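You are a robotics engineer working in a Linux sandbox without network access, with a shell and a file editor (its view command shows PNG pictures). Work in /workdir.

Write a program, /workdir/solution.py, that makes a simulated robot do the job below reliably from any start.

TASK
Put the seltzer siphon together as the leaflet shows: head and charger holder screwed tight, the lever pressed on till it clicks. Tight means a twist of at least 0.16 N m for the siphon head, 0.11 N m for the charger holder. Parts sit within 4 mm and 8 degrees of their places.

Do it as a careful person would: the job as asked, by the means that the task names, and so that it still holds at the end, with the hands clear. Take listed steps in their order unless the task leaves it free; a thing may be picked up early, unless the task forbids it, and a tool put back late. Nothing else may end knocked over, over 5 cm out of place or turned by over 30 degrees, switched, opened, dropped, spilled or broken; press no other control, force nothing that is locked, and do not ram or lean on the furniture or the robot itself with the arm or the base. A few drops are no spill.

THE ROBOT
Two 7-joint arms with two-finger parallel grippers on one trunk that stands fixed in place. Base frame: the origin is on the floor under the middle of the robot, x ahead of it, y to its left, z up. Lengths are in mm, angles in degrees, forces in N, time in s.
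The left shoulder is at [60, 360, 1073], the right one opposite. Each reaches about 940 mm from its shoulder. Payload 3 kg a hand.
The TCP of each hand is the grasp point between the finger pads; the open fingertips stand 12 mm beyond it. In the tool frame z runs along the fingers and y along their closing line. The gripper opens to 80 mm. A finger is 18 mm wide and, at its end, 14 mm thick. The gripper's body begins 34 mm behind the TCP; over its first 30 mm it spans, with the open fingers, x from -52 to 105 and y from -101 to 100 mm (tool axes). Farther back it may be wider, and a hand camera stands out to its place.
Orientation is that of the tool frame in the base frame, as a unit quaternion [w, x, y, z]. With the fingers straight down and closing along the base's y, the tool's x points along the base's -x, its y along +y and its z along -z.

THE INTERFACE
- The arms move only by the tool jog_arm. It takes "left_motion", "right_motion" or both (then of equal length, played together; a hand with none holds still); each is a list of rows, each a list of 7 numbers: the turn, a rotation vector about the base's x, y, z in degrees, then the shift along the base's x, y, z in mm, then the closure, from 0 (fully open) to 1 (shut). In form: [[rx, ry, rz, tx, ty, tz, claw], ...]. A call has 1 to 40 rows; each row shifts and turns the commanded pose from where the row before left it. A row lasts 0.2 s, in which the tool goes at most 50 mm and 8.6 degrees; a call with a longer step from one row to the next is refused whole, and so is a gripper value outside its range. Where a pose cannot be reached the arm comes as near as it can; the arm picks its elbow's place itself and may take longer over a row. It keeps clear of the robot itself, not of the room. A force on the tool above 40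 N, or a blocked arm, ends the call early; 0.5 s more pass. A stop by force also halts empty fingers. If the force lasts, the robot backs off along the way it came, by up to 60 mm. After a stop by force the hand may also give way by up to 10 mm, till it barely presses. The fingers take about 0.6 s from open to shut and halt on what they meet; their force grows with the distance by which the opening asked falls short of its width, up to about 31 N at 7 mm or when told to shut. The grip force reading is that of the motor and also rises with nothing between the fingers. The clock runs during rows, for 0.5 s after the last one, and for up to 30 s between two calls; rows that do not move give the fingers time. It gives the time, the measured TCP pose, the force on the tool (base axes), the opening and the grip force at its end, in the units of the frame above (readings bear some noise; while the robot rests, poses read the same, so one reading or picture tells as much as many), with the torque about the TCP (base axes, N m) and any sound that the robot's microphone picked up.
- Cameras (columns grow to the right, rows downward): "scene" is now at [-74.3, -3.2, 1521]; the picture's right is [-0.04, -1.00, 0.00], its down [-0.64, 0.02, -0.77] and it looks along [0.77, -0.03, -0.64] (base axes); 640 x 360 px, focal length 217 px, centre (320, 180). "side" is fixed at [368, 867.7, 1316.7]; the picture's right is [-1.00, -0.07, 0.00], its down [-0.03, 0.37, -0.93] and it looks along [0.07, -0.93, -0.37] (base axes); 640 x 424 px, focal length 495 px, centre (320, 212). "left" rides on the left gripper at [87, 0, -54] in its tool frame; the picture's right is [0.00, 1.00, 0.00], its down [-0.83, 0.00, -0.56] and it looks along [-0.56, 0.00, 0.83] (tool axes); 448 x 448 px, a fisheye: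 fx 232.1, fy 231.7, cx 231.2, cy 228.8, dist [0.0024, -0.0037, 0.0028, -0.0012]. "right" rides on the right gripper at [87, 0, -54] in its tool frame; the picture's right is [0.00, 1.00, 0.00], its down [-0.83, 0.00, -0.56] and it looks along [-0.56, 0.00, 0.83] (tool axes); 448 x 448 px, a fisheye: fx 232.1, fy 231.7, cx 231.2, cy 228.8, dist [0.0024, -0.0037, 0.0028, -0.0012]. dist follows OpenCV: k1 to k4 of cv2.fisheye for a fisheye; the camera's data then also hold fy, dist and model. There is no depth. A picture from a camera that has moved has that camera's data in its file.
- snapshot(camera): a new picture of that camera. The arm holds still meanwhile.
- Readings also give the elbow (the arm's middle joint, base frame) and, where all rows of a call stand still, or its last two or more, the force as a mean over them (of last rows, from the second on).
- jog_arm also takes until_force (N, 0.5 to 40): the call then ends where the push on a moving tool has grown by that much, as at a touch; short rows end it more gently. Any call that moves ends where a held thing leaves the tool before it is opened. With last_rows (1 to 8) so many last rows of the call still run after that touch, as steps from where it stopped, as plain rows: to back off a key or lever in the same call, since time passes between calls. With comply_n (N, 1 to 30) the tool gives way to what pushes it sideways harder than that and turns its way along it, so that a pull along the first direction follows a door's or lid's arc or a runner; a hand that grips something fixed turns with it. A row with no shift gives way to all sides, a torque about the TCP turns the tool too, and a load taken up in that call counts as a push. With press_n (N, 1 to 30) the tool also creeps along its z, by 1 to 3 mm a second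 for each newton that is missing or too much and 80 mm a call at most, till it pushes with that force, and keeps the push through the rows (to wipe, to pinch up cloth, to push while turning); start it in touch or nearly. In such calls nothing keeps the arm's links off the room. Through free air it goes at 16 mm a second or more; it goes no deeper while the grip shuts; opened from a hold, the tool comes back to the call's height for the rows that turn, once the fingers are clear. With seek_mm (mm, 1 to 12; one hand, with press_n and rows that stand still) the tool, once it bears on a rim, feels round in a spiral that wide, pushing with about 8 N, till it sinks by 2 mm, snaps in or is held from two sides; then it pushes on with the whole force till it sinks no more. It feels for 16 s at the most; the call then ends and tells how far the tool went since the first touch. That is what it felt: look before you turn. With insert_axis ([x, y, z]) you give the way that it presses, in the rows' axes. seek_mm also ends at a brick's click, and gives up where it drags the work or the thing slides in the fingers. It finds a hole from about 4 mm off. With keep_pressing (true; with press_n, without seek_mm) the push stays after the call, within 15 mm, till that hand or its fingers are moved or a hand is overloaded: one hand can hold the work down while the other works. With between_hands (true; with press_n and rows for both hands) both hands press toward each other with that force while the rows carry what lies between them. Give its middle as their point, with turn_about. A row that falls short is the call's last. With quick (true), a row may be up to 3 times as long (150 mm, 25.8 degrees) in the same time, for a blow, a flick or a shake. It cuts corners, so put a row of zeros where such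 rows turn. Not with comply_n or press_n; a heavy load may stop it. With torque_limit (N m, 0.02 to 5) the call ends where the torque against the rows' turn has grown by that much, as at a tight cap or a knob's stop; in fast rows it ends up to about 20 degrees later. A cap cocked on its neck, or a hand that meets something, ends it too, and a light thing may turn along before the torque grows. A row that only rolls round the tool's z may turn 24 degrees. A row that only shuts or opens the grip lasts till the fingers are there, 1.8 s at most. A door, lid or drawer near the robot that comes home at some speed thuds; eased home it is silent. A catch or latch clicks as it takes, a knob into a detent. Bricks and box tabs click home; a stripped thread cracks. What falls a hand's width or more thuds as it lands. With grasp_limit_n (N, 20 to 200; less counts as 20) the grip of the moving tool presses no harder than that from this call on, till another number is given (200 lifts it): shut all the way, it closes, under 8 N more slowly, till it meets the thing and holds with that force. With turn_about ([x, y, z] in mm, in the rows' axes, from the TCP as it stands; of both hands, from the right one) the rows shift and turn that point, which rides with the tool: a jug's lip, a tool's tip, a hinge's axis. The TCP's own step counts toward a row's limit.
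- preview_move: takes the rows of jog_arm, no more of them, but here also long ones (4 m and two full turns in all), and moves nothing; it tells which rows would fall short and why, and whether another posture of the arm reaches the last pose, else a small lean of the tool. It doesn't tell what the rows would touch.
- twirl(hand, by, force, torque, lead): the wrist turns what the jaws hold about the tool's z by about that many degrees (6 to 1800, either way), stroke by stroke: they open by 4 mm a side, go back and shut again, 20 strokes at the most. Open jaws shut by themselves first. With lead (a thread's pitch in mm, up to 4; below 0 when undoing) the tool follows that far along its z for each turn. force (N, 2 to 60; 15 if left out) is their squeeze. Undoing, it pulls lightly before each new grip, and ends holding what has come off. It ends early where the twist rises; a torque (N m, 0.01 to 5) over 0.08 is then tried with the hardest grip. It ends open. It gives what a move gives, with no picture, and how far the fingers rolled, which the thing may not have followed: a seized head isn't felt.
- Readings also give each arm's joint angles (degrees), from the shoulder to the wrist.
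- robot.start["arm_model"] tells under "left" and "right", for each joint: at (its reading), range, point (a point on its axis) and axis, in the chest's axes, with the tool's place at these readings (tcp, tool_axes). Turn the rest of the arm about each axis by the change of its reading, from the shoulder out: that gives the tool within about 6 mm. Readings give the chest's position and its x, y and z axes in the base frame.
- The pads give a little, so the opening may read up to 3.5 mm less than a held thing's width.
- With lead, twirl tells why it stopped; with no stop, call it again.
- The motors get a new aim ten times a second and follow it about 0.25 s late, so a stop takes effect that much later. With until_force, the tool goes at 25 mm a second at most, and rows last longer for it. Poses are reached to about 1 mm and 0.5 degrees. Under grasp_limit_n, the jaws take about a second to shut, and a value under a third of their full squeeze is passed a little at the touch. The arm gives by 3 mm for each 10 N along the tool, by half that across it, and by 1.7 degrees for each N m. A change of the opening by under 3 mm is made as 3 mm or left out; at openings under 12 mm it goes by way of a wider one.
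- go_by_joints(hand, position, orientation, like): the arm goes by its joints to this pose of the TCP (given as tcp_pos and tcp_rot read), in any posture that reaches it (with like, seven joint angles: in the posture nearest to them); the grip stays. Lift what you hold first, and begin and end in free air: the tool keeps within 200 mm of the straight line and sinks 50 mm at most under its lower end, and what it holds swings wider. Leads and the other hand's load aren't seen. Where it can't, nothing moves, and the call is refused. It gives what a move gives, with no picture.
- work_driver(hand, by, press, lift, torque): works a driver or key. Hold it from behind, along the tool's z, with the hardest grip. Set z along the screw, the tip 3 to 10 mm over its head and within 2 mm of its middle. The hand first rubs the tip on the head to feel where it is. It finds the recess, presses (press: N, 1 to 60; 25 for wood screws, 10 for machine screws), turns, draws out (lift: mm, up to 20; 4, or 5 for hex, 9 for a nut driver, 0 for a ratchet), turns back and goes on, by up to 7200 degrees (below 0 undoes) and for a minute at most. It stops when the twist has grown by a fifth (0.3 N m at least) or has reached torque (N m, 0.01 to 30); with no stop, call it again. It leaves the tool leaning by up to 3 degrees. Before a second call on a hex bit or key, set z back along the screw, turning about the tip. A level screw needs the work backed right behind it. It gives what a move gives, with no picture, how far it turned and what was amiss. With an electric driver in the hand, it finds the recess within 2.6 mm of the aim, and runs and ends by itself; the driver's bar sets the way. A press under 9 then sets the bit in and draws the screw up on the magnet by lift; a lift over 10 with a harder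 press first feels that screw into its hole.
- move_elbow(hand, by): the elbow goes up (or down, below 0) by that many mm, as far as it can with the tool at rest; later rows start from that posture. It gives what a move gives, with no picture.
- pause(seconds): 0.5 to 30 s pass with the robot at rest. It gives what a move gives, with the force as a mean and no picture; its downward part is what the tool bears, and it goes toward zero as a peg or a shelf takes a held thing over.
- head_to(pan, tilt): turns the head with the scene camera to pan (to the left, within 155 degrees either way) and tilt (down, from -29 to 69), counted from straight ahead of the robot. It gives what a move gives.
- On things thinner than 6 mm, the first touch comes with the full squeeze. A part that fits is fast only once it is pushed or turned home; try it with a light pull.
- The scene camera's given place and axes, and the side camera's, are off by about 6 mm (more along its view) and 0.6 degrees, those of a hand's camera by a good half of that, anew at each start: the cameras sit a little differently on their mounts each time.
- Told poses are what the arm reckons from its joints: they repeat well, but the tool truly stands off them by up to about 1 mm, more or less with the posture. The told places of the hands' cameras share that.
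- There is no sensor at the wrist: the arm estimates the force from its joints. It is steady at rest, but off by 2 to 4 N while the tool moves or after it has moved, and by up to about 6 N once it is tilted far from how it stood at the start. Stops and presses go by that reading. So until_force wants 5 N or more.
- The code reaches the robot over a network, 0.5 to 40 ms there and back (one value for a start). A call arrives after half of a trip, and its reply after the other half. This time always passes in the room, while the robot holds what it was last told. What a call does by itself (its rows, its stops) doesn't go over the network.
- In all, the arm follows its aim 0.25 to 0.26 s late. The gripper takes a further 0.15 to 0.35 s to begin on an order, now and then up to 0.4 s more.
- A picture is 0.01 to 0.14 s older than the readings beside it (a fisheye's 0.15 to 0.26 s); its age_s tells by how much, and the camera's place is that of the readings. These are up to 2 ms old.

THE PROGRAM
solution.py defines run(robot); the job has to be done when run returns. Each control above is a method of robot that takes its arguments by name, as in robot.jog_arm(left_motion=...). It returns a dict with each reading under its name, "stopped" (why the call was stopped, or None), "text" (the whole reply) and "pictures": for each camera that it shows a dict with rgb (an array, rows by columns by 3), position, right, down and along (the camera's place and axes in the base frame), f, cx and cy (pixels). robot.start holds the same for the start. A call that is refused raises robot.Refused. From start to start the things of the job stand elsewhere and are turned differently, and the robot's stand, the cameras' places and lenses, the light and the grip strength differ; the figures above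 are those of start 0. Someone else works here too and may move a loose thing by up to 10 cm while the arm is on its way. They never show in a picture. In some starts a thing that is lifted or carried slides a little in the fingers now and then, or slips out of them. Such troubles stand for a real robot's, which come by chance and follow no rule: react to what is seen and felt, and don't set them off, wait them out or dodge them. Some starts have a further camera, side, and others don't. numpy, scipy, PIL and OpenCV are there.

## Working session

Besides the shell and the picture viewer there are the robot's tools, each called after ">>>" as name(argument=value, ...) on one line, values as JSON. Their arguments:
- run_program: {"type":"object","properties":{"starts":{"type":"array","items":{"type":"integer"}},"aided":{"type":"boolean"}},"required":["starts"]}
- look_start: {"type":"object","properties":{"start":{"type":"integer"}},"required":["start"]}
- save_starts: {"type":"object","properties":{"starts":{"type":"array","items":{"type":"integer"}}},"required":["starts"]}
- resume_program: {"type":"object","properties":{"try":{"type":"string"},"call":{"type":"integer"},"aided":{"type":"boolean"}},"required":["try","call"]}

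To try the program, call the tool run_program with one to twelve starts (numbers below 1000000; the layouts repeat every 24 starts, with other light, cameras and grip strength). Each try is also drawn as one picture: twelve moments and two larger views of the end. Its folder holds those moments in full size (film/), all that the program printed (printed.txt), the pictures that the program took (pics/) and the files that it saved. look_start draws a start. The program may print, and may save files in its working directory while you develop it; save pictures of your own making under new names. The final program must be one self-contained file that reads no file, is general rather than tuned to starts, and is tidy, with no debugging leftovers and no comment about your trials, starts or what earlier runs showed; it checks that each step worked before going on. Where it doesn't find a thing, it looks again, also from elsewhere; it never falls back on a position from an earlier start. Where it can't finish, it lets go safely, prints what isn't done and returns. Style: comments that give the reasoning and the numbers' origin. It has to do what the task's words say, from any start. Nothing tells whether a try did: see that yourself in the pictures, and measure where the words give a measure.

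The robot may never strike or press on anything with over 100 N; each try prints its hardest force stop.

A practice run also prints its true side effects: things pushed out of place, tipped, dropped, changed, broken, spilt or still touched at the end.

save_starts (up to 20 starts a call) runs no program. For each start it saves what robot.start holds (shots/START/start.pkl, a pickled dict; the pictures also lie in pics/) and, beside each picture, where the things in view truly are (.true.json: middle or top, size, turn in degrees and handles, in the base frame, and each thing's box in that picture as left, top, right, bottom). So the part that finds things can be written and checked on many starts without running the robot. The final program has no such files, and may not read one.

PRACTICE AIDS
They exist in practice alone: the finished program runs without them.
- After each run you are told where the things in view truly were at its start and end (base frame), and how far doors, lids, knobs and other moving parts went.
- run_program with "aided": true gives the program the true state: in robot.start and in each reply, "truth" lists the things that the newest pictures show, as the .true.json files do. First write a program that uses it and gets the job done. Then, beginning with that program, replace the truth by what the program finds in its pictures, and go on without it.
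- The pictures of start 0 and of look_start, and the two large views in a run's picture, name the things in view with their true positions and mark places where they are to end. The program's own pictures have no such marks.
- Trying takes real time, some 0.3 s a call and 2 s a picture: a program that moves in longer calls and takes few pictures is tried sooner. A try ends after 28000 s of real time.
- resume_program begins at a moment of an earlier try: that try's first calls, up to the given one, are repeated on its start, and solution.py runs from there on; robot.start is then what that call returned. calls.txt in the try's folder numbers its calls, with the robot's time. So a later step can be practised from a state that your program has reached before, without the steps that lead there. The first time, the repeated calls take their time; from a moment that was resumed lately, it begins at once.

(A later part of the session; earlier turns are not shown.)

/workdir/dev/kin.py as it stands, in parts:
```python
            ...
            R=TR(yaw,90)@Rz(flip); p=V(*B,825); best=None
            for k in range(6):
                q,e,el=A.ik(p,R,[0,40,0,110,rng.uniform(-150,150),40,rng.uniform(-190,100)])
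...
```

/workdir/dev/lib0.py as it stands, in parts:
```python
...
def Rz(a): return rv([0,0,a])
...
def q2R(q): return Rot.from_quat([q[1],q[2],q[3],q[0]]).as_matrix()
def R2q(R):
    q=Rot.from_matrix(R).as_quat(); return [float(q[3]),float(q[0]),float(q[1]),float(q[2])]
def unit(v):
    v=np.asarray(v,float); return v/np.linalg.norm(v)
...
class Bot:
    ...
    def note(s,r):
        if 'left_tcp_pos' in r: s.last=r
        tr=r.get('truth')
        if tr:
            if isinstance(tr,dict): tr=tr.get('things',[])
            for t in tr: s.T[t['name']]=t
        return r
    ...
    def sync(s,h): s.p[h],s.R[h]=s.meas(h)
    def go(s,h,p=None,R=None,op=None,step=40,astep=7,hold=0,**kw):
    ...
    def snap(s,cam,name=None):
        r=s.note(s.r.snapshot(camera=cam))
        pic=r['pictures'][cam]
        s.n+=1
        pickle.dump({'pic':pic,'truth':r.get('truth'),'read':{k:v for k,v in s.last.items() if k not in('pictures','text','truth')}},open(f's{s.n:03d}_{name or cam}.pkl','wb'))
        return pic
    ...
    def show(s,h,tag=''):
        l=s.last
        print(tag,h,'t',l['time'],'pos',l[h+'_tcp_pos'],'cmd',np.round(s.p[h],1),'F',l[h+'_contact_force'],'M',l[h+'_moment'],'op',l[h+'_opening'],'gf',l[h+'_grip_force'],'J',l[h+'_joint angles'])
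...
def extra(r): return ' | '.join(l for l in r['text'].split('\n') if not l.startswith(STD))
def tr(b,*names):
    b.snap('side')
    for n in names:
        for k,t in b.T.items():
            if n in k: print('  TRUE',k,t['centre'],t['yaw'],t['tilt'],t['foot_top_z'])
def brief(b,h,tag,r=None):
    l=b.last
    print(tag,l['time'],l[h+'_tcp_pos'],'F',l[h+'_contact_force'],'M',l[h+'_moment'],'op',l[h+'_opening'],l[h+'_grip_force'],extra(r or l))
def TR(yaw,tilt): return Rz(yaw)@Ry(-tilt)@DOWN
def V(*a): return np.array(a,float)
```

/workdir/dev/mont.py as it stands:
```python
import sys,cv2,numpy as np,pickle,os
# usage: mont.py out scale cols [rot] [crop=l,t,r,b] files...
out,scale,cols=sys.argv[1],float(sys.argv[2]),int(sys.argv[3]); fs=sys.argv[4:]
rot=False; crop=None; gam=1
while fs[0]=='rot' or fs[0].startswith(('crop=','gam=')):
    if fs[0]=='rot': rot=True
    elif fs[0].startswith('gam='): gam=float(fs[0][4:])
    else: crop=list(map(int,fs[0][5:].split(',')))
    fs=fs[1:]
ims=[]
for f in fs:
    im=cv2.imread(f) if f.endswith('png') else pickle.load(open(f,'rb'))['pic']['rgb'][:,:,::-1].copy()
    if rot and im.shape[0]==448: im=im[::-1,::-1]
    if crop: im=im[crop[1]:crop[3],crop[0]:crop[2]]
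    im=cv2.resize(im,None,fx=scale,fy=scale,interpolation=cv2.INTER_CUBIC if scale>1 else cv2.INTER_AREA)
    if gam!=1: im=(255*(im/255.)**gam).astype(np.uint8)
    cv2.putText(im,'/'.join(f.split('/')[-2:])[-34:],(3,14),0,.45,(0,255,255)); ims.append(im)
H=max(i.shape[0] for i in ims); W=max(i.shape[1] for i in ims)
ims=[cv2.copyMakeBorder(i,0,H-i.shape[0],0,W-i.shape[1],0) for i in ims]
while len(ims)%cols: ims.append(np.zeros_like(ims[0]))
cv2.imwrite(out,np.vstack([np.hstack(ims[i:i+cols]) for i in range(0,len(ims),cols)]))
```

View /workdir/dev/v.png

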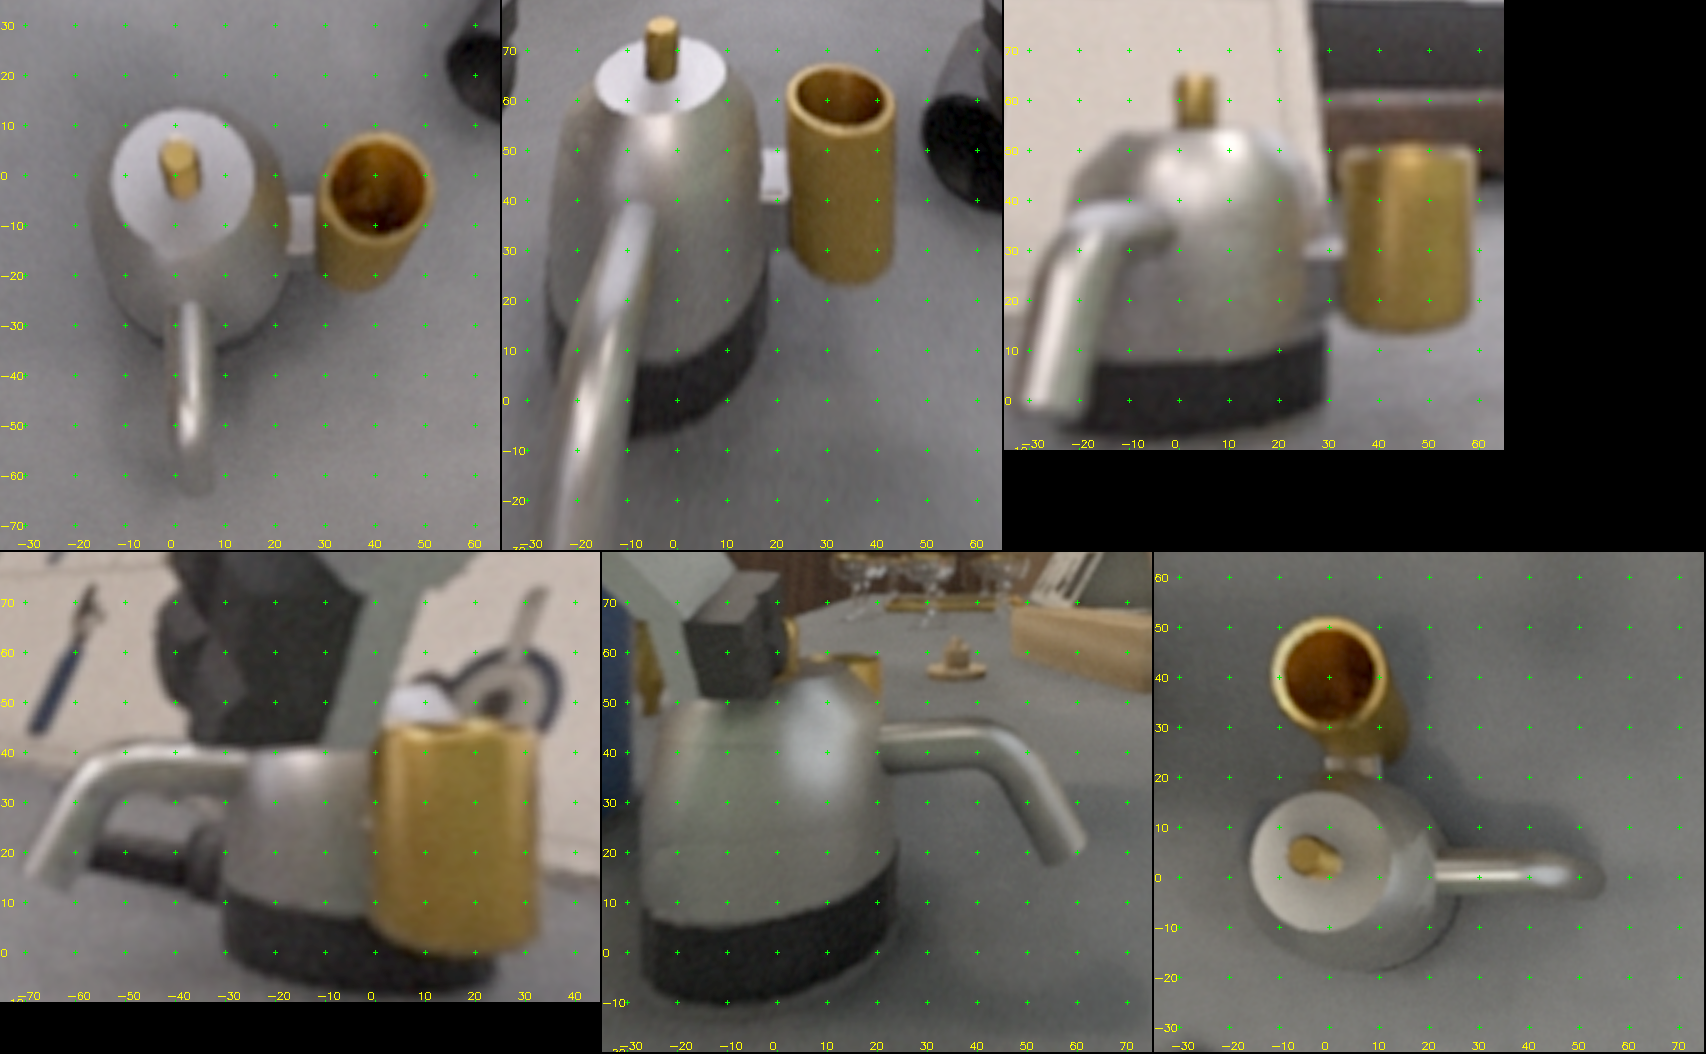

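```bash
cd /workdir; cat > dev/e7.py <<'E'
def run(robot):
    b=Bot(robot); T=b.T; h='right'
    tr(b,'head')
    B=V(633,-67,0)
    # centre stack
    for yaw in (90,0):
        b.go(h,B+[0,0,980],TR(yaw,0),op=45); b.go(h,B+[0,0,912],step=10); b.go(h,op=0,hold=3); brief(b,h,'grip')
        b.go(h,op=45,hold=3); b.go(h,B+[0,0,980]); tr(b,'body','seal','tube')
    t=T['siphon head']; H=V(*t['centre'][:2],0)-Rz(t['yaw'])@[19,14,0]
    R=TR(t['yaw']+47,0)
    b.go(h,[H[0],H[1],1000],R,op=70)
    b.go(h,[H[0],H[1],900],R,step=10); b.snap(h,'pre')
    r=b.go(h,[H[0],H[1],766],R,step=10); brief(b,h,'at')
    b.go(h,op=0,hold=3); brief(b,h,'shut')
    b.go(h,[H[0],H[1],1000],step=20); brief(b,h,'lift')
    RL=TR(-60,75); PL=B+[0,0,826]-RL[:,2]*6
    r=b.note(robot.go_by_joints(hand='left',position=list(PL-unit(RL[:,2]*[1,1,0])*130+[0,0,170]),orientation=R2q(RL),like=[0,40,25,115,110,50,-150])); b.sync('left'); b.show('left'); print(extra(r))
    b.go('left',PL-unit(RL[:,2]*[1,1,0])*60+[0,0,170]); b.go('left',PL-unit(RL[:,2]*[1,1,0])*60,RL,step=12); b.show('left'); b.snap('left','hold')
    b.go('left',PL,step=6); b.show('left'); b.go('left',op=0,hold=3); b.show('left'); tr(b,'body','charger')
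    b.go(h,B+[0,0,1000],TR(70,0)); b.go(h,B+[0,0,975],step=10,hold=2); b.snap(h,'above'); b.show(h)
    for z in (960,950,946,943,940,937):
        b.go(h,B+[0,0,z],step=3,hold=3); brief(b,h,'down %d'%z)
        if b.last['right_contact_force'][2]>8: break
    tr(b,'body','head'); b.snap(h,'on'); b.snap('left','on')
E
cat dev/lib0.py dev/e7.py > solution.py
```

```text
(no output)
```

>>> resume_program(try="009_start12", call=84, aided=true)

```text
start 12: the program ran to its end; ended at 166 s after 38 calls; force stops 0; side effects: ss head is still touched; picture: runs/010_start12/film.png
truly, at the start (base frame, mm): siphon body middle [633.0, -67.0, 819.0], turned 149.0 degrees; neck sleeve middle [844.0, 221.0, 779.0], turned -69.0 degrees; red seal middle [765.0, 150.0, 752.0], turned -111.0 degrees; riser tube middle [864.0, 170.0, 825.0], turned -69.0 degrees; soda charger middle [612.0, 60.0, 762.0], turned 4.0 degrees; siphon head middle [747.0, -119.0, 762.0], turned -6.0 degrees; siphon lever middle [649.0, -197.0, 738.0], turned -134.0 degrees; charger holder middle [794.0, -255.0, 746.0], turned 88.0 degrees; drying peg middle [765.0, 150.0, 743.0], turned -111.0 degrees; gold-rimmed coupe middle [735.0, 455.0, 774.0], turned -90.0 degrees; dark shelf ring middle [660.0, -500.0, 747.0], turned -90.0 degrees
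truly, at the end (base frame, mm): siphon body middle [813.0, -144.0, 760.0], turned -167.0 degrees; neck sleeve middle [835.0, -226.0, 759.0], turned 5.0 degrees; red seal middle [846.0, -269.0, 750.0], turned -4.0 degrees; riser tube middle [831.0, -203.0, 758.0], turned -145.0 degrees; soda charger middle [612.0, 60.0, 762.0], turned 4.0 degrees; siphon head middle [645.0, -46.0, 934.0], turned 24.0 degrees; siphon lever middle [650.0, -199.0, 738.0], turned -132.0 degrees; charger holder middle [1016.0, -240.0, 746.0], turned 4.0 degrees; drying peg middle [765.0, 150.0, 743.0], turned -111.0 degrees; drying block middle [864.0, 170.0, 750.0], turned -69.0 degrees; leaflet middle [1044.0, 4.0, 863.0], turned -92.0 degrees; dark shelf ring middle [660.0, -500.0, 747.0], turned -90.0 degrees; shelf rest middle [660.0, -500.0, 736.0], turned -90.0 degrees
0.17, 0.13, 0.08] op 34.7 34.1 
  TRUE siphon body [633.0, -67.0, 819.0] 149.0 0 [730.0, 908.0]
  TRUE red seal [631.0, -66.0, 914.0] -107.0 0 [912.0, 917.0]
  TRUE riser tube [633.0, -66.0, 846.0] -69.0 0 [757.0, 935.0]
grip 125.0 [632.8, -67.0, 912.0] F [0.2, -0.3, -0.3] M [-0.04, 0.12, 0.1] op 34.7 33.8 
  TRUE siphon body [633.0, -67.0, 819.0] 149.0 0 [730.0, 908.0]
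  TRUE red seal [632.0, -66.0, 914.0] -106.0 0 [912.0, 917.0]
  TRUE riser tube [633.0, -66.0, 846.0] -69.0 0 [757.0, 935.0]
at 135.3 [726.7, -131.4, 764.7] F [-0.3, 0.2, 2.5] M [-0.01, 0.02, -0.08] op 69.8 0.0 
shut 137.0 [726.7, -131.5, 764.6] F [-0.2, 0.5, 2.4] M [-0.01, 0.06, -0.11] op 45.9 33.9 
lift 139.9 [726.0, -130.9, 998.8] F [-0.7, -0.1, -1.3] M [0.01, 0.05, -0.04] op 45.9 34.3 
 left t 144.6 pos [565.3, 51.0, 998.0] cmd [565.3  51.  998. ] F [-0.1, -0.3, 5.5] M [0.71, 0.52, 0.07] op 35.0 gf 0.1 J [-25.4, 10.0, 50.9, 135.1, 128.6, 41.4, -155.7]

 left t 149.1 pos [599.5, -10.7, 828.1] cmd [600.1 -10.  827.6] F [-2.4, -2.0, 5.9] M [0.65, 0.2, 0.47] op 35.0 gf 0.0 J [-9.3, 45.6, 38.1, 116.1, 135.3, 39.3, -183.0]
 left t 151.6 pos [629.7, -62.1, 827.5] cmd [630.1 -62.  827.6] F [-0.1, -0.1, 5.3] M [0.64, 0.34, 0.14] op 35.0 gf 0.1 J [-1.6, 50.8, 36.4, 104.3, 136.7, 34.2, -181.5]
 left t 153.3 pos [629.7, -62.1, 827.5] cmd [630.1 -62.  827.6] F [-0.2, -0.1, 5.4] M [0.64, 0.34, 0.16] op 0.0 gf 26.8 J [-1.6, 50.8, 36.4, 104.3, 136.7, 34.2, -181.5]
  TRUE siphon body [809.0, -145.0, 761.0] -165.0 90 [726.0, 795.0]
  TRUE soda charger [612.0, 60.0, 762.0] 4.0 0 [730.0, 795.0]
  TRUE charger holder [940.0, -245.0, 746.0] 4.0 90 [726.0, 765.0]
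 right t 156.4 pos [633.2, -67.6, 974.0] cmd [633. -67. 975.] F [-3.1, -1.3, -0.2] M [-0.02, -0.24, 0.06] op 45.9 gf 34.0 J [10.1, 23.1, 18.8, 103.1, -8.9, 55.5, -37.3]
down 960 158.5 [633.2, -66.9, 959.5] F [-1.0, -0.7, 0.8] M [0.02, -0.13, -0.03] op 45.9 34.0 
down 950 160.5 [633.1, -67.1, 949.4] F [-1.2, -0.8, -0.4] M [0.04, -0.2, -0.04] op 45.9 33.8 
down 946 162.0 [633.2, -67.1, 945.2] F [-1.4, -1.3, 0.5] M [0.11, -0.25, 0.03] op 45.9 33.7 
down 943 163.3 [633.4, -67.0, 942.0] F [-0.8, -0.8, 0.3] M [0.06, -0.19, -0.01] op 45.9 33.9 
down 940 164.6 [633.3, -67.3, 939.2] F [-0.2, -0.3, -0.7] M [-0.01, -0.12, 0.03] op 45.9 33.9 
down 937 166.0 [633.1, -67.2, 936.3] F [-0.3, 0.4, -1.0] M [-0.08, -0.1, 0.01] op 45.9 33.5 
  TRUE siphon body [813.0, -144.0, 760.0] -167.0 90 [722.0, 799.0]
  TRUE siphon head [645.0, -46.0, 934.0] 24.0 0 [901.0, 966.0]
```

```bash
cd /workdir; grep -n "139.9\|144.6" runs/010_start12/calls.txt; cat > dev/e7.py <<'E'
def run(robot):
    b=Bot(robot); T=b.T; h='right'
    B=V(633,-67,0)
    b.go('left',op=80)
    RL=TR(-65,75); PL=B+[0,0,826]-RL[:,2]*6
    r=b.note(robot.go_by_joints(hand='left',position=list(PL-unit(RL[:,2]*[1,1,0])*130+[0,0,170]),orientation=R2q(RL),like=[0,40,25,115,110,50,-150])); b.sync('left'); b.show('left'); print(extra(r))
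    b.go('left',PL-unit(RL[:,2]*[1,1,0])*60+[0,0,170]); b.go('left',PL-unit(RL[:,2]*[1,1,0])*50,RL,step=12); b.show('left'); b.snap('left','hold')
    b.go('left',PL,step=6); b.show('left'); b.go('left',op=0,hold=3); b.show('left'); tr(b,'body','soda')
    b.go(h,B+[0,0,1000],TR(70,0)); b.go(h,B+[0,0,975],step=10,hold=2); b.snap(h,'above'); b.show(h)
    for z in (960,950,946,943,940,937,934,931):
        b.go(h,B+[0,0,z],step=3,hold=3); brief(b,h,'down %d'%z)
        if b.last['right_contact_force'][2]>5: break
    tr(b,'body','head'); b.snap(h,'on'); b.snap('left','on'); print(b.last['text'])
E
cat dev/lib0.py dev/e7.py > solution.py
```

```text
103:103 139.9 s jog_arm
104:104 144.6 s go_by_joints
```

>>> resume_program(try="010_start12", call=103, aided=true)

```text
start 12: the program ran to its end; ended at 170 s after 22 calls; force stops 0; side effects: ss body is still touched; ss head is still touched; picture: runs/011_start12/film.png
truly, at the start (base frame, mm): siphon body middle [633.0, -67.0, 819.0], turned 149.0 degrees; neck sleeve middle [844.0, 221.0, 779.0], turned -69.0 degrees; red seal middle [765.0, 150.0, 752.0], turned -111.0 degrees; riser tube middle [864.0, 170.0, 825.0], turned -69.0 degrees; soda charger middle [612.0, 60.0, 762.0], turned 4.0 degrees; siphon head middle [747.0, -119.0, 762.0], turned -6.0 degrees; siphon lever middle [649.0, -197.0, 738.0], turned -134.0 degrees; charger holder middle [794.0, -255.0, 746.0], turned 88.0 degrees; drying peg middle [765.0, 150.0, 743.0], turned -111.0 degrees; gold-rimmed coupe middle [735.0, 455.0, 774.0], turned -90.0 degrees; dark shelf ring middle [660.0, -500.0, 747.0], turned -90.0 degrees
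truly, at the end (base frame, mm): siphon body middle [633.0, -67.0, 819.0], turned 150.0 degrees; soda charger middle [612.0, 60.0, 762.0], turned 4.0 degrees; siphon head middle [645.0, -46.0, 934.0], turned 25.0 degrees; siphon lever middle [649.0, -197.0, 738.0], turned -134.0 degrees; charger holder middle [794.0, -255.0, 746.0], turned 88.0 degrees; drying peg middle [765.0, 150.0, 743.0], turned -111.0 degrees; drying block middle [864.0, 170.0, 750.0], turned -69.0 degrees; leaflet middle [1044.0, 4.0, 863.0], turned -92.0 degrees; dark shelf ring middle [660.0, -500.0, 747.0], turned -90.0 degrees; shelf rest middle [660.0, -500.0, 736.0], turned -90.0 degrees
.4 827.6] F [1.2, -1.9, 6.3] M [0.86, 0.6, -0.01] op 80.0 gf 0.0 J [-7.7, 46.7, 36.6, 112.9, 125.4, 38.9, -175.6]
 left t 152.7 pos [630.7, -61.4, 828.0] cmd [630.6 -61.7 827.6] F [-0.4, -0.5, 4.5] M [0.55, 0.44, 0.07] op 80.0 gf 0.1 J [-1.5, 50.9, 35.7, 103.7, 126.4, 35.0, -174.1]
 left t 154.4 pos [630.4, -61.6, 828.1] cmd [630.6 -61.7 827.6] F [-0.7, -2.0, 5.1] M [0.63, 0.41, 0.1] op 61.4 gf 34.2 J [-1.5, 50.9, 35.7, 103.8, 126.5, 35.1, -174.3]
  TRUE siphon body [633.0, -67.0, 819.0] 150.0 0 [730.0, 908.0]
  TRUE soda charger [612.0, 60.0, 762.0] 4.0 0 [730.0, 795.0]
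 right t 157.6 pos [634.0, -67.2, 975.1] cmd [633. -67. 975.] F [-1.2, -1.0, -0.5] M [0.09, -0.13, 0.05] op 45.9 gf 33.7 J [10.1, 23.0, 18.9, 103.1, -8.9, 55.2, -37.4]
down 960 159.7 [633.5, -67.5, 960.3] F [-1.5, -0.8, -0.5] M [0.08, -0.18, -0.01] op 45.9 34.5 
down 950 161.6 [633.5, -67.5, 950.4] F [-1.4, -0.7, -0.5] M [0.12, -0.14, 0.02] op 45.9 33.9 
down 946 163.2 [633.5, -67.6, 946.4] F [-1.3, -1.1, -0.6] M [0.17, -0.11, 0.01] op 45.9 33.7 
down 943 164.5 [633.8, -67.5, 943.6] F [-0.8, 0.1, -1.0] M [0.05, -0.03, 0.04] op 45.9 33.6 
down 940 165.8 [633.8, -67.5, 940.6] F [-0.7, -0.1, -0.7] M [0.05, 0.04, 0.06] op 45.9 33.9 
down 937 167.2 [632.9, -67.6, 937.2] F [-1.4, -1.0, -1.8] M [0.19, -0.05, 0.02] op 45.9 34.1 
down 934 168.5 [633.0, -67.5, 937.2] F [-2.8, -1.4, 4.0] M [0.06, 0.02, 0.04] op 45.9 33.7 
down 931 169.8 [633.1, -67.3, 937.2] F [-4.2, -2.3, 9.5] M [0.04, 0.11, 0.02] op 45.9 33.8 
  TRUE siphon body [633.0, -67.0, 819.0] 150.0 0 [730.0, 908.0]
  TRUE siphon head [645.0, -46.0, 934.0] 25.0 0 [902.0, 967.0]
time: 169.8
left_tcp_pos: [630.7, -61.3, 828.1]
left_tcp_rot: [0.516, 0.426, 0.667, -0.327]
left_contact_force: [2.4, 0.4, 3.7]
left_mean force: [2.31, 0.41, 3.64]
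left_moment: [0.46, 0.46, 0.03]
left_opening: 61.4
left_grip_force: 33.3
left_joint angles: [-1.6, 51.0, 35.7, 103.7, 126.4, 35.2, -174.1]
left_elbow: [349.2, 320.0, 1220.0]
right_tcp_pos: [633.1, -67.3, 937.2]
right_tcp_rot: [0.001, -0.574, 0.819, -0.002]
right_contact_force: [-4.2, -2.3, 9.5]
right_mean force: [-4.17, -2.31, 9.55]
right_moment: [0.04, 0.11, 0.02]
right_opening: 45.9
right_grip_force: 33.8
right_joint angles: [10.7, 25.9, 18.1, 104.8, -10.3, 50.7, -36.5]
right_elbow: [260.0, -296.1, 1323.0]
right joints allow a turn about the tool's z of: [170.0, -200.0]
chest position: [-0.1, -0.1, 1073.1]
chest axes: [[1.0, 0.0, 0.0002], [0.0, 1.0, 0.0], [-0.0002, 0.0, 1.0]]
head pan, tilt: [-2.9, 44.3]
```

```bash
cd /workdir; tail -1 runs/011_start12/calls.txt; cat > dev/e8.py <<'E'
def run(robot):
    b=Bot(robot); T=b.T; h='right'
    B=V(633,-67,0)
    def J(rows,**k): return b.note(robot.jog_arm(right_motion=rows,**k))
    def say(tag):
        l=b.last; R=q2R(l['right_tcp_rot']); print(tag,l['time'],l['right_tcp_pos'],round(np.degrees(np.arctan2(-R[1,0],-R[0,0]))),l['right_contact_force'],l['right_moment'][2],l['left_moment'][2],l['right_opening'],extra(l)[:150])
    J([[0,0,0,0,0,3,1]]); say('ease')
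    done=False
    for stroke in range(4):
        for i in range(4 if stroke==0 else 4):
            r=J([[0,0,-5,0,0,0,1]]*(7 if stroke==0 else 9),press_n=5,torque_limit=0.25); say('turn')
            if r['stopped']: done=True; break
        tr(b,'body','head')
        if done: break
        J([[0,0,0,0,0,2.5,1]]); say('ease')
        J([[0,0,0,0,0,0,.2]]*4); J([[0,0,0,0,0,9,.2]]*5); say('up')
        J([[0,0,20,0,0,0,.2]]*9); J([[0,0,0,0,0,-9,.2]]*5); J([[0,0,0,0,0,0,1]]*4); say('regrip')
    b.snap(h,'on'); b.snap('left','on')
E
cat dev/lib0.py dev/e8.py > solution.py
```

```text
125 169.9 s snapshot
```

>>> resume_program(try="011_start12", call=125, aided=true)

```text
start 12: the program ran to its end; ended at 246 s after 47 calls; force stops 0; side effects: ss body is still touched; ss head is still touched; picture: runs/012_start12/film.png
truly, at the start (base frame, mm): siphon body middle [633.0, -67.0, 819.0], turned 149.0 degrees; neck sleeve middle [844.0, 221.0, 779.0], turned -69.0 degrees; red seal middle [765.0, 150.0, 752.0], turned -111.0 degrees; riser tube middle [864.0, 170.0, 825.0], turned -69.0 degrees; soda charger middle [612.0, 60.0, 762.0], turned 4.0 degrees; siphon head middle [747.0, -119.0, 762.0], turned -6.0 degrees; siphon lever middle [649.0, -197.0, 738.0], turned -134.0 degrees; charger holder middle [794.0, -255.0, 746.0], turned 88.0 degrees; drying peg middle [765.0, 150.0, 743.0], turned -111.0 degrees; gold-rimmed coupe middle [735.0, 455.0, 774.0], turned -90.0 degrees; dark shelf ring middle [660.0, -500.0, 747.0], turned -90.0 degrees
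truly, at the end (base frame, mm): siphon body middle [633.0, -67.0, 819.0], turned 151.0 degrees; soda charger middle [612.0, 60.0, 762.0], turned 4.0 degrees; siphon head middle [629.0, -44.0, 929.0], turned 65.0 degrees; siphon lever middle [649.0, -197.0, 738.0], turned -134.0 degrees; charger holder middle [794.0, -255.0, 746.0], turned 88.0 degrees; drying peg middle [765.0, 150.0, 743.0], turned -111.0 degrees; drying block middle [864.0, 170.0, 750.0], turned -69.0 degrees; leaflet middle [1044.0, 4.0, 863.0], turned -92.0 degrees; dark shelf ring middle [660.0, -500.0, 747.0], turned -90.0 degrees; shelf rest middle [660.0, -500.0, 736.0], turned -90.0 degrees
.02 45.9 
turn 172.5 [633.1, -67.3, 936.5] 35 [-2.7, -0.3, 4.0] -0.02 -0.01 45.9 
turn 174.4 [633.2, -67.1, 936.3] 0 [-5.8, -2.2, 2.2] 0.14 0.11 45.9 
turn 176.4 [632.8, -66.9, 936.1] -35 [-1.4, -0.8, 1.6] 0.07 0.13 45.9 
turn 178.3 [633.0, -66.8, 935.8] -70 [-0.7, 0.5, 4.4] 0.12 0.04 45.9 
  TRUE siphon body [633.0, -67.0, 819.0] 150.0 0 [730.0, 908.0]
  TRUE siphon head [637.0, -90.0, 933.0] -115.0 0 [901.0, 965.0]
ease 179.1 [632.9, -66.9, 935.8] -70 [0.2, 0.3, -0.3] 0.12 0.04 45.9 
up 182.3 [633.5, -67.3, 981.8] -70 [-1.2, -0.3, -1.4] 0.01 0.03 63.9 
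regrip 187.9 [632.9, -67.1, 936.5] 110 [0.1, 0.0, -1.0] -0.1 0.15 45.9 
turn 191.0 [632.8, -66.9, 936.1] 65 [-0.7, -1.0, 5.6] 0.16 0.08 45.9 
turn 193.3 [633.4, -66.8, 935.7] 20 [-1.8, -1.4, 3.6] 0.04 0.1 45.9 
turn 195.7 [633.0, -66.7, 935.2] -25 [-2.6, -1.5, 5.7] 0.07 0.06 45.9 
turn 198.0 [633.2, -66.7, 935.0] -69 [-0.6, -2.2, 6.0] 0.09 0.12 45.9 
  TRUE siphon body [633.0, -67.0, 819.0] 150.0 0 [730.0, 908.0]
  TRUE siphon head [629.0, -44.0, 932.0] 65.0 0 [899.0, 964.0]
ease 198.7 [633.1, -66.8, 935.0] -69 [1.0, -1.3, 0.2] 0.08 0.13 45.9 
up 202.0 [633.1, -67.0, 980.0] -70 [-1.1, 1.0, 0.4] 0.02 0.15 63.9 
regrip 207.7 [633.0, -67.2, 934.8] 110 [-1.2, -1.5, 0.6] 0.1 0.12 45.9 
turn 210.1 [632.7, -67.2, 934.4] 66 [-1.2, -0.6, 2.7] 0.07 -0.1 45.9 
turn 212.4 [632.8, -66.9, 934.2] 20 [-2.9, -1.4, 4.6] 0.1 -0.05 45.9 
turn 214.7 [632.8, -66.6, 933.9] -25 [-0.4, -1.8, 4.3] 0.05 -0.14 45.9 
turn 217.0 [632.8, -66.7, 933.4] -70 [-2.2, 0.2, 5.7] 0.12 -0.2 45.9 
  TRUE siphon body [633.0, -67.0, 819.0] 150.0 0 [730.0, 908.0]
  TRUE siphon head [637.0, -90.0, 930.0] -115.0 0 [898.0, 962.0]
ease 217.8 [632.7, -66.7, 933.4] -70 [-0.7, 0.9, -0.1] 0.1 -0.18 45.9 
up 220.8 [633.0, -66.9, 978.4] -70 [0.3, 0.7, -2.1] 0.02 -0.17 63.9 
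regrip 226.2 [633.3, -67.3, 933.0] 110 [-0.4, -0.2, 1.9] 0.04 0.0 45.9 
turn 228.5 [632.8, -67.2, 932.4] 65 [0.2, -1.9, 5.1] 0.01 -0.03 45.9 
turn 231.7 [632.8, -67.0, 932.1] 20 [-1.3, -1.0, 4.6] 0.18 -0.01 45.9 
turn 234.0 [632.8, -66.9, 931.8] -25 [-0.5, -0.9, 3.7] 0.07 -0.02 45.9 
turn 236.3 [632.9, -66.8, 931.4] -70 [-2.0, -2.8, 6.2] 0.0 -0.02 45.9 
  TRUE siphon body [633.0, -67.0, 819.0] 150.0 0 [730.0, 908.0]
  TRUE siphon head [629.0, -44.0, 929.0] 65.0 0 [896.0, 961.0]
ease 237.1 [632.8, -66.9, 931.4] -70 [-0.5, -2.2, 1.1] -0.02 0.02 45.9 
up 240.1 [633.4, -67.2, 976.1] -70 [1.0, -0.9, -0.3] 0.05 0.01 63.9 
regrip 245.9 [632.7, -67.1, 930.9] 110 [-1.4, -2.1, -0.7] 0.06 0.09 45.9
```

```bash
cd /workdir; tail -1 runs/012_start12/calls.txt; python3 - <<'E'
s=open('dev/e8.py').read()
s=s.replace("    J([[0,0,0,0,0,3,1]]); say('ease')\n","").replace("range(4 if stroke==0 else 4)","range(6)").replace("[[0,0,-5,0,0,0,1]]*(7 if stroke==0 else 9)","[[0,0,-3,0,0,0,1]]*10")
s=s.replace("for stroke in range(4)","for stroke in range(2)")
open('dev/e8.py','w').write(s)
E
cat dev/lib0.py dev/e8.py > solution.py
```

```text
172 245.9 s snapshot
```

>>> resume_program(try="012_start12", call=172, aided=true)

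```text
start 12: the program ran to its end; ended at 249 s after 4 calls; force stops 0; side effects: ss body is still touched; ss head is still touched; picture: runs/013_start12/film.png
truly, at the start (base frame, mm): siphon body middle [633.0, -67.0, 819.0], turned 149.0 degrees; neck sleeve middle [844.0, 221.0, 779.0], turned -69.0 degrees; red seal middle [765.0, 150.0, 752.0], turned -111.0 degrees; riser tube middle [864.0, 170.0, 825.0], turned -69.0 degrees; soda charger middle [612.0, 60.0, 762.0], turned 4.0 degrees; siphon head middle [747.0, -119.0, 762.0], turned -6.0 degrees; siphon lever middle [649.0, -197.0, 738.0], turned -134.0 degrees; charger holder middle [794.0, -255.0, 746.0], turned 88.0 degrees; drying peg middle [765.0, 150.0, 743.0], turned -111.0 degrees; gold-rimmed coupe middle [735.0, 455.0, 774.0], turned -90.0 degrees; dark shelf ring middle [660.0, -500.0, 747.0], turned -90.0 degrees
truly, at the end (base frame, mm): siphon body middle [633.0, -67.0, 819.0], turned 150.0 degrees; soda charger middle [612.0, 60.0, 762.0], turned 4.0 degrees; siphon head middle [640.0, -45.0, 928.0], turned 36.0 degrees; siphon lever middle [649.0, -197.0, 738.0], turned -134.0 degrees; charger holder middle [794.0, -255.0, 746.0], turned 88.0 degrees; drying peg middle [765.0, 150.0, 743.0], turned -111.0 degrees; drying block middle [864.0, 170.0, 750.0], turned -69.0 degrees; leaflet middle [1044.0, 4.0, 863.0], turned -92.0 degrees; dark shelf ring middle [660.0, -500.0, 747.0], turned -90.0 degrees; shelf rest middle [660.0, -500.0, 736.0], turned -90.0 degrees
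turn 248.9 [633.0, -67.1, 930.9] 82 [-2.0, -1.6, 1.1] -0.11 0.21 45.9 stopped in row 10 (right hand): the torque grew by the amount asked; the commanded pose is now the measured one
  TRUE siphon body [633.0, -67.0, 819.0] 150.0 0 [730.0, 908.0]
  TRUE siphon head [640.0, -45.0, 928.0] 36.0 0 [896.0, 961.0]
```

```bash
cd /workdir; cat > dev/e9.py <<'E'
def run(robot):
    b=Bot(robot); T=b.T; h='right'
    def J(rows,**k): return b.note(robot.jog_arm(right_motion=rows,**k))
    def say(tag):
        l=b.last; R=q2R(l['right_tcp_rot']); print(tag,l['right_tcp_pos'][2],round(np.degrees(np.arctan2(-R[1,0],-R[0,0])),1),l['right_contact_force'][2],l['right_moment'][2],l['left_moment'][2],l['right_opening'],extra(l)[:150])
    say('start')
    for i in range(26):
        r=J([[0,0,-1,0,0,0,1]]*3+[[0,0,0,0,0,0,1]]*2); say(3*i+3)
        if i%8==7: tr(b,'head')
        if 'crack' in r['text']: break
E
cat dev/lib0.py dev/e9.py > solution.py
```

```text
(no output)
```

>>> resume_program(try="012_start12", call=172, aided=true)

```text
start 12: the program ran to its end; ended at 286 s after 29 calls; force stops 0; side effects: ss body is still touched; ss head is still touched; picture: runs/014_start12/film.png
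truly, at the start (base frame, mm): siphon body middle [633.0, -67.0, 819.0], turned 149.0 degrees; neck sleeve middle [844.0, 221.0, 779.0], turned -69.0 degrees; red seal middle [765.0, 150.0, 752.0], turned -111.0 degrees; riser tube middle [864.0, 170.0, 825.0], turned -69.0 degrees; soda charger middle [612.0, 60.0, 762.0], turned 4.0 degrees; siphon head middle [747.0, -119.0, 762.0], turned -6.0 degrees; siphon lever middle [649.0, -197.0, 738.0], turned -134.0 degrees; charger holder middle [794.0, -255.0, 746.0], turned 88.0 degrees; drying peg middle [765.0, 150.0, 743.0], turned -111.0 degrees; gold-rimmed coupe middle [735.0, 455.0, 774.0], turned -90.0 degrees; dark shelf ring middle [660.0, -500.0, 747.0], turned -90.0 degrees
truly, at the end (base frame, mm): siphon body middle [635.0, -63.0, 820.0], turned 144.0 degrees; soda charger middle [612.0, 60.0, 762.0], turned 4.0 degrees; siphon head middle [653.0, -42.0, 928.0], turned 18.0 degrees; siphon lever middle [649.0, -197.0, 738.0], turned -134.0 degrees; charger holder middle [794.0, -255.0, 746.0], turned 88.0 degrees; drying peg middle [765.0, 150.0, 743.0], turned -111.0 degrees; drying block middle [864.0, 170.0, 750.0], turned -69.0 degrees; leaflet middle [1044.0, 4.0, 863.0], turned -92.0 degrees; dark shelf ring middle [660.0, -500.0, 747.0], turned -90.0 degrees
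start 931.2 110.2 -0.6 0.04 0.09 45.9 taken
3 931.1 107.4 0.7 0.0 0.09 45.9 
6 931.1 104.2 0.5 0.05 0.08 45.9 
9 931.1 101.1 0.7 0.03 0.07 45.9 
12 931.1 98.4 1.7 0.06 0.07 45.9 
15 931.1 95.3 1.8 0.11 0.04 45.9 
18 931.1 92.4 1.3 0.16 0.07 45.9 
21 931.0 89.5 1.8 0.14 0.08 45.9 
24 931.0 86.5 0.6 0.19 0.03 45.9 
  TRUE siphon head [638.0, -44.0, 928.0] 41.0 0 [896.0, 961.0]
27 931.0 83.7 0.2 0.22 -0.05 45.9 
30 931.0 80.8 -0.7 0.25 -0.07 45.9 
33 930.9 77.7 -1.4 0.24 -0.08 45.9 
36 931.0 74.8 -0.5 0.21 -0.34 45.9 
39 930.9 71.8 -0.1 0.28 -0.29 45.9 
42 931.0 69.0 0.9 0.44 -0.54 45.9 
45 931.1 66.7 1.5 0.83 -0.77 45.9 
48 931.2 63.9 0.6 0.95 -0.78 46.2 
  TRUE siphon head [645.0, -47.0, 928.0] 23.0 0 [896.0, 961.0]
51 931.4 60.4 -0.5 0.87 -0.64 46.8 
54 931.4 57.8 0.3 0.78 -0.62 47.1 
57 931.6 54.5 0.3 0.74 -0.58 47.4 
60 931.8 51.7 0.4 0.75 -0.58 47.4 
63 932.0 48.5 -0.2 0.68 -0.52 47.1 
66 931.9 45.0 0.1 0.41 -0.15 46.5 
69 932.1 41.9 0.1 0.48 -0.28 45.9 
72 932.4 39.5 0.2 0.64 -0.47 45.9 
  TRUE siphon head [651.0, -41.0, 928.0] 22.0 2 [894.0, 963.0]
75 932.4 36.6 0.3 0.71 -0.43 45.9 
78 932.5 33.7 0.7 0.83 -0.6 45.9
```

```bash
cd /workdir; cat > dev/e10.py <<'E'
def run(robot):
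    b=Bot(robot); T=b.T; h='right'
    B=V(633,-67,0)
    b.go(h,op=64,hold=3); b.go(h,b.p[h]+[0,0,70],step=15); b.sync(h)
    b.go('left',op=80,hold=3); b.go('left',b.p['left']-unit(b.R['left'][:,2]*[1,1,0])*50,step=10); b.go('left',b.p['left']+[0,0,40],step=10); b.go('left',b.p['left']+[-40,100,40]); b.sync('left'); b.go('left',[560,150,980],TR(-70,40))
    tr(b,'body','head','lever','soda'); yaw=T['siphon head']['yaw']
    t=T['siphon lever']; L=V(*t['centre'][:2],0)+Rz(t['yaw'])@[21.5,0,0]
    b.go(h,L+[0,0,1000],TR(46,0),op=40); b.go(h,L+[0,0,790],step=20); b.snap(h,'lever'); b.go(h,L+[0,0,746],step=8); brief(b,h,'at'); b.go(h,op=0,hold=3); brief(b,h,'shut')
    b.go(h,L+[0,0,1000],step=25); b.go(h,B+[0,0,1000],TR(yaw+180,0)); b.go(h,B+[0,0,982],step=5,hold=2); b.snap(h,'above'); b.snap('left','obs'); tr(b,'lever')
    for z in (976,974,972,970,968,966,964,962,960,958,956,954):
        r=b.go(h,B+[0,0,z],step=3,hold=3); brief(b,h,'down %d'%z)
        if b.last['right_contact_force'][2]>25: break
    b.go(h,B+[0,0,b.last['right_tcp_pos'][2]]); b.go(h,op=40,hold=3); b.go(h,B+[0,0,1000],step=10); b.snap(h,'after'); b.snap('left','obs'); tr(b,'body','head','lever')
    b.go('left',[520,300,1020])
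    C=V(*T['soda charger']['centre'][:2],0); S=B+Rz(yaw)@[0,40,0]
    b.go(h,C+[0,0,1000],TR(90,0)); b.go(h,C+[0,0,1000],TR(-40,0)); b.go(h,C+[0,0,830],step=20); b.snap(h,'charger'); b.go(h,C+[0,0,782],step=8); b.go(h,op=0,hold=3); brief(b,h,'shut')
    b.go(h,C+[0,0,1030],step=25); b.go(h,S+[0,0,1030],TR(10,0)); b.go('left',[560,190,980]); b.go(h,S+[0,0,1004],step=8,hold=2); b.snap(h,'above'); b.snap('left','obs'); tr(b,'soda')
    for z in (990,980,976,973,970,967,964):
        r=b.go(h,S+[0,0,z],step=3,hold=3); brief(b,h,'down %d'%z)
        if b.last['right_contact_force'][2]>10: break
    b.go(h,S+[0,0,b.last['right_tcp_pos'][2]]); b.go(h,op=40,hold=3); b.go(h,S+[0,0,1030],step=10); b.snap(h,'after'); b.snap('left','obs'); tr(b,'body','head','soda')
E
cat dev/lib0.py dev/e10.py > solution.py
```

```text
(no output)
```

>>> resume_program(try="014_start12", call=187, aided=true)

```text
start 12: the program ran to its end; ended at 353 s after 62 calls; force stops 0; side effects: none; picture: runs/015_start12/film.png
truly, at the start (base frame, mm): siphon body middle [633.0, -67.0, 819.0], turned 149.0 degrees; neck sleeve middle [844.0, 221.0, 779.0], turned -69.0 degrees; red seal middle [765.0, 150.0, 752.0], turned -111.0 degrees; riser tube middle [864.0, 170.0, 825.0], turned -69.0 degrees; soda charger middle [612.0, 60.0, 762.0], turned 4.0 degrees; siphon head middle [747.0, -119.0, 762.0], turned -6.0 degrees; siphon lever middle [649.0, -197.0, 738.0], turned -134.0 degrees; charger holder middle [794.0, -255.0, 746.0], turned 88.0 degrees; drying peg middle [765.0, 150.0, 743.0], turned -111.0 degrees; gold-rimmed coupe middle [735.0, 455.0, 774.0], turned -90.0 degrees; dark shelf ring middle [660.0, -500.0, 747.0], turned -90.0 degrees
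truly, at the end (base frame, mm): siphon body middle [633.0, -67.0, 819.0], turned 150.0 degrees; soda charger middle [616.0, -31.0, 950.0], turned 55.0 degrees; siphon head middle [644.0, -47.0, 928.0], turned 24.0 degrees; siphon lever middle [570.0, -252.0, 738.0], turned -131.0 degrees; charger holder middle [794.0, -255.0, 746.0], turned 88.0 degrees; drying peg middle [765.0, 150.0, 743.0], turned -111.0 degrees; gold-rimmed coupe middle [735.0, 455.0, 774.0], turned -90.0 degrees; drying block middle [864.0, 170.0, 750.0], turned -69.0 degrees; gold-rimmed coupe middle [635.0, 550.0, 774.0], turned -90.0 degrees; gold-rimmed coupe middle [735.0, 550.0, 774.0], turned -90.0 degrees
4.0 0 [896.0, 960.0]
  TRUE siphon lever [649.0, -197.0, 738.0] -134.0 0 [730.0, 747.0]
  TRUE soda charger [612.0, 60.0, 762.0] 4.0 0 [730.0, 795.0]
at 285.5 [634.2, -212.5, 746.6] F [-1.2, 0.1, 0.5] M [-0.04, -0.04, 0.07] op 40.0 0.1 
shut 287.3 [634.2, -212.5, 746.6] F [-1.2, 0.1, 0.4] M [-0.04, -0.05, 0.07] op 0.0 26.5 
  TRUE siphon lever [570.0, -252.0, 738.0] -131.0 0 [730.0, 747.0]
down 976 298.4 [634.2, -67.4, 976.3] F [-1.3, 0.6, 1.8] M [-0.13, -0.08, 0.01] op 0.0 26.3 
down 974 299.8 [634.0, -67.3, 974.1] F [-1.5, 0.8, 1.5] M [-0.09, -0.03, 0.02] op 0.0 26.4 
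down 972 301.1 [634.1, -67.3, 972.9] F [-1.4, 0.1, 2.6] M [-0.03, -0.05, 0.06] op 0.0 26.5 
down 970 302.4 [634.2, -67.3, 972.9] F [-1.9, -0.3, 5.3] M [-0.02, -0.03, 0.06] op 0.0 27.0 
down 968 303.7 [634.4, -67.1, 972.9] F [-2.5, -0.6, 8.9] M [-0.02, -0.01, 0.07] op 0.0 26.3 
down 966 305.1 [634.6, -67.3, 972.9] F [-3.2, 0.1, 12.3] M [-0.03, 0.0, 0.07] op 0.0 26.5 
down 964 306.4 [634.6, -66.7, 972.8] F [-3.7, -2.0, 17.6] M [0.06, 0.02, 0.09] op 0.0 26.7 
down 962 307.7 [634.4, -66.9, 972.8] F [-3.3, -1.5, 19.3] M [-0.01, 0.05, 0.1] op 0.0 26.8 
down 960 309.0 [635.3, -66.8, 973.0] F [-4.5, -1.1, 22.6] M [-0.06, 0.06, 0.09] op 0.0 26.5 
down 958 310.4 [635.5, -66.5, 973.1] F [-4.6, -1.6, 25.9] M [-0.05, 0.07, 0.09] op 0.0 26.2 
  TRUE siphon body [633.0, -67.0, 819.0] 151.0 0 [730.0, 908.0]
  TRUE siphon head [644.0, -47.0, 928.0] 24.0 0 [896.0, 960.0]
  TRUE siphon lever [570.0, -252.0, 738.0] -131.0 0 [730.0, 747.0]
shut 329.6 [613.8, 60.0, 782.5] F [-2.2, 0.9, 1.4] M [-0.1, -0.15, -0.01] op 17.4 34.2 
  TRUE soda charger [617.0, -31.0, 984.0] 55.0 0 [952.0, 1017.0]
down 990 339.5 [618.1, -30.9, 990.6] F [-0.3, 0.2, 0.7] M [0.01, 0.1, 0.03] op 17.4 34.0 
down 980 341.4 [619.0, -30.8, 980.6] F [-0.8, -0.2, -0.4] M [0.03, 0.02, 0.09] op 17.4 34.2 
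down 976 343.0 [618.6, -31.2, 976.4] F [-0.5, -0.5, 0.6] M [0.07, 0.04, 0.13] op 17.4 34.1 
down 973 344.3 [618.6, -31.0, 973.2] F [-0.5, -0.9, 0.9] M [0.17, 0.0, 0.12] op 17.4 34.0 
down 970 345.6 [618.7, -30.9, 970.3] F [-0.7, -1.4, 3.0] M [0.17, -0.07, 0.12] op 17.4 33.8 
down 967 346.9 [618.9, -30.4, 970.2] F [-1.5, -1.8, 7.8] M [0.14, -0.03, 0.12] op 17.4 34.5 
down 964 348.3 [619.2, -29.8, 970.2] F [-2.5, -1.7, 12.7] M [0.13, -0.03, 0.09] op 17.4 33.8 
  TRUE siphon body [633.0, -67.0, 819.0] 150.0 0 [730.0, 908.0]
  TRUE siphon head [644.0, -47.0, 928.0] 24.0 0 [896.0, 960.0]
  TRUE soda charger [616.0, -31.0, 950.0] 55.0 0 [918.0, 983.0]
```

```bash
cd /workdir; head -24 runs/015_start12/printed.txt;  python3 dev/mont.py dev/v.png 1.5 5 rot gam=0.7 crop=120,60,320,300 $(ls runs/015_start12/s*.pkl | grep -v side)
```

```text
  TRUE siphon body [633.0, -67.0, 819.0] 150.0 0 [730.0, 908.0]
  TRUE siphon head [644.0, -47.0, 928.0] 24.0 0 [896.0, 960.0]
  TRUE siphon lever [649.0, -197.0, 738.0] -134.0 0 [730.0, 747.0]
  TRUE soda charger [612.0, 60.0, 762.0] 4.0 0 [730.0, 795.0]
at 285.5 [634.2, -212.5, 746.6] F [-1.2, 0.1, 0.5] M [-0.04, -0.04, 0.07] op 40.0 0.1 
shut 287.3 [634.2, -212.5, 746.6] F [-1.2, 0.1, 0.4] M [-0.04, -0.05, 0.07] op 0.0 26.5 
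  TRUE siphon lever [570.0, -252.0, 738.0] -131.0 0 [730.0, 747.0]
down 976 298.4 [634.2, -67.4, 976.3] F [-1.3, 0.6, 1.8] M [-0.13, -0.08, 0.01] op 0.0 26.3 
down 974 299.8 [634.0, -67.3, 974.1] F [-1.5, 0.8, 1.5] M [-0.09, -0.03, 0.02] op 0.0 26.4 
down 972 301.1 [634.1, -67.3, 972.9] F [-1.4, 0.1, 2.6] M [-0.03, -0.05, 0.06] op 0.0 26.5 
down 970 302.4 [634.2, -67.3, 972.9] F [-1.9, -0.3, 5.3] M [-0.02, -0.03, 0.06] op 0.0 27.0 
down 968 303.7 [634.4, -67.1, 972.9] F [-2.5, -0.6, 8.9] M [-0.02, -0.01, 0.07] op 0.0 26.3 
down 966 305.1 [634.6, -67.3, 972.9] F [-3.2, 0.1, 12.3] M [-0.03, 0.0, 0.07] op 0.0 26.5 
down 964 306.4 [634.6, -66.7, 972.8] F [-3.7, -2.0, 17.6] M [0.06, 0.02, 0.09] op 0.0 26.7 
down 962 307.7 [634.4, -66.9, 972.8] F [-3.3, -1.5, 19.3] M [-0.01, 0.05, 0.1] op 0.0 26.8 
down 960 309.0 [635.3, -66.8, 973.0] F [-4.5, -1.1, 22.6] M [-0.06, 0.06, 0.09] op 0.0 26.5 
down 958 310.4 [635.5, -66.5, 973.1] F [-4.6, -1.6, 25.9] M [-0.05, 0.07, 0.09] op 0.0 26.2 
  TRUE siphon body [633.0, -67.0, 819.0] 151.0 0 [730.0, 908.0]
  TRUE siphon head [644.0, -47.0, 928.0] 24.0 0 [896.0, 960.0]
  TRUE siphon lever [570.0, -252.0, 738.0] -131.0 0 [730.0, 747.0]
shut 329.6 [613.8, 60.0, 782.5] F [-2.2, 0.9, 1.4] M [-0.1, -0.15, -0.01] op 17.4 34.2 
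  TRUE soda charger [617.0, -31.0, 984.0] 55.0 0 [952.0, 1017.0]
down 990 339.5 [618.1, -30.9, 990.6] F [-0.3, 0.2, 0.7] M [0.01, 0.1, 0.03] op 17.4 34.0 
down 980 341.4 [619.0, -30.8, 980.6] F [-0.8, -0.2, -0.4] M [0.03, 0.02, 0.09] op 17.4 34.2 
```

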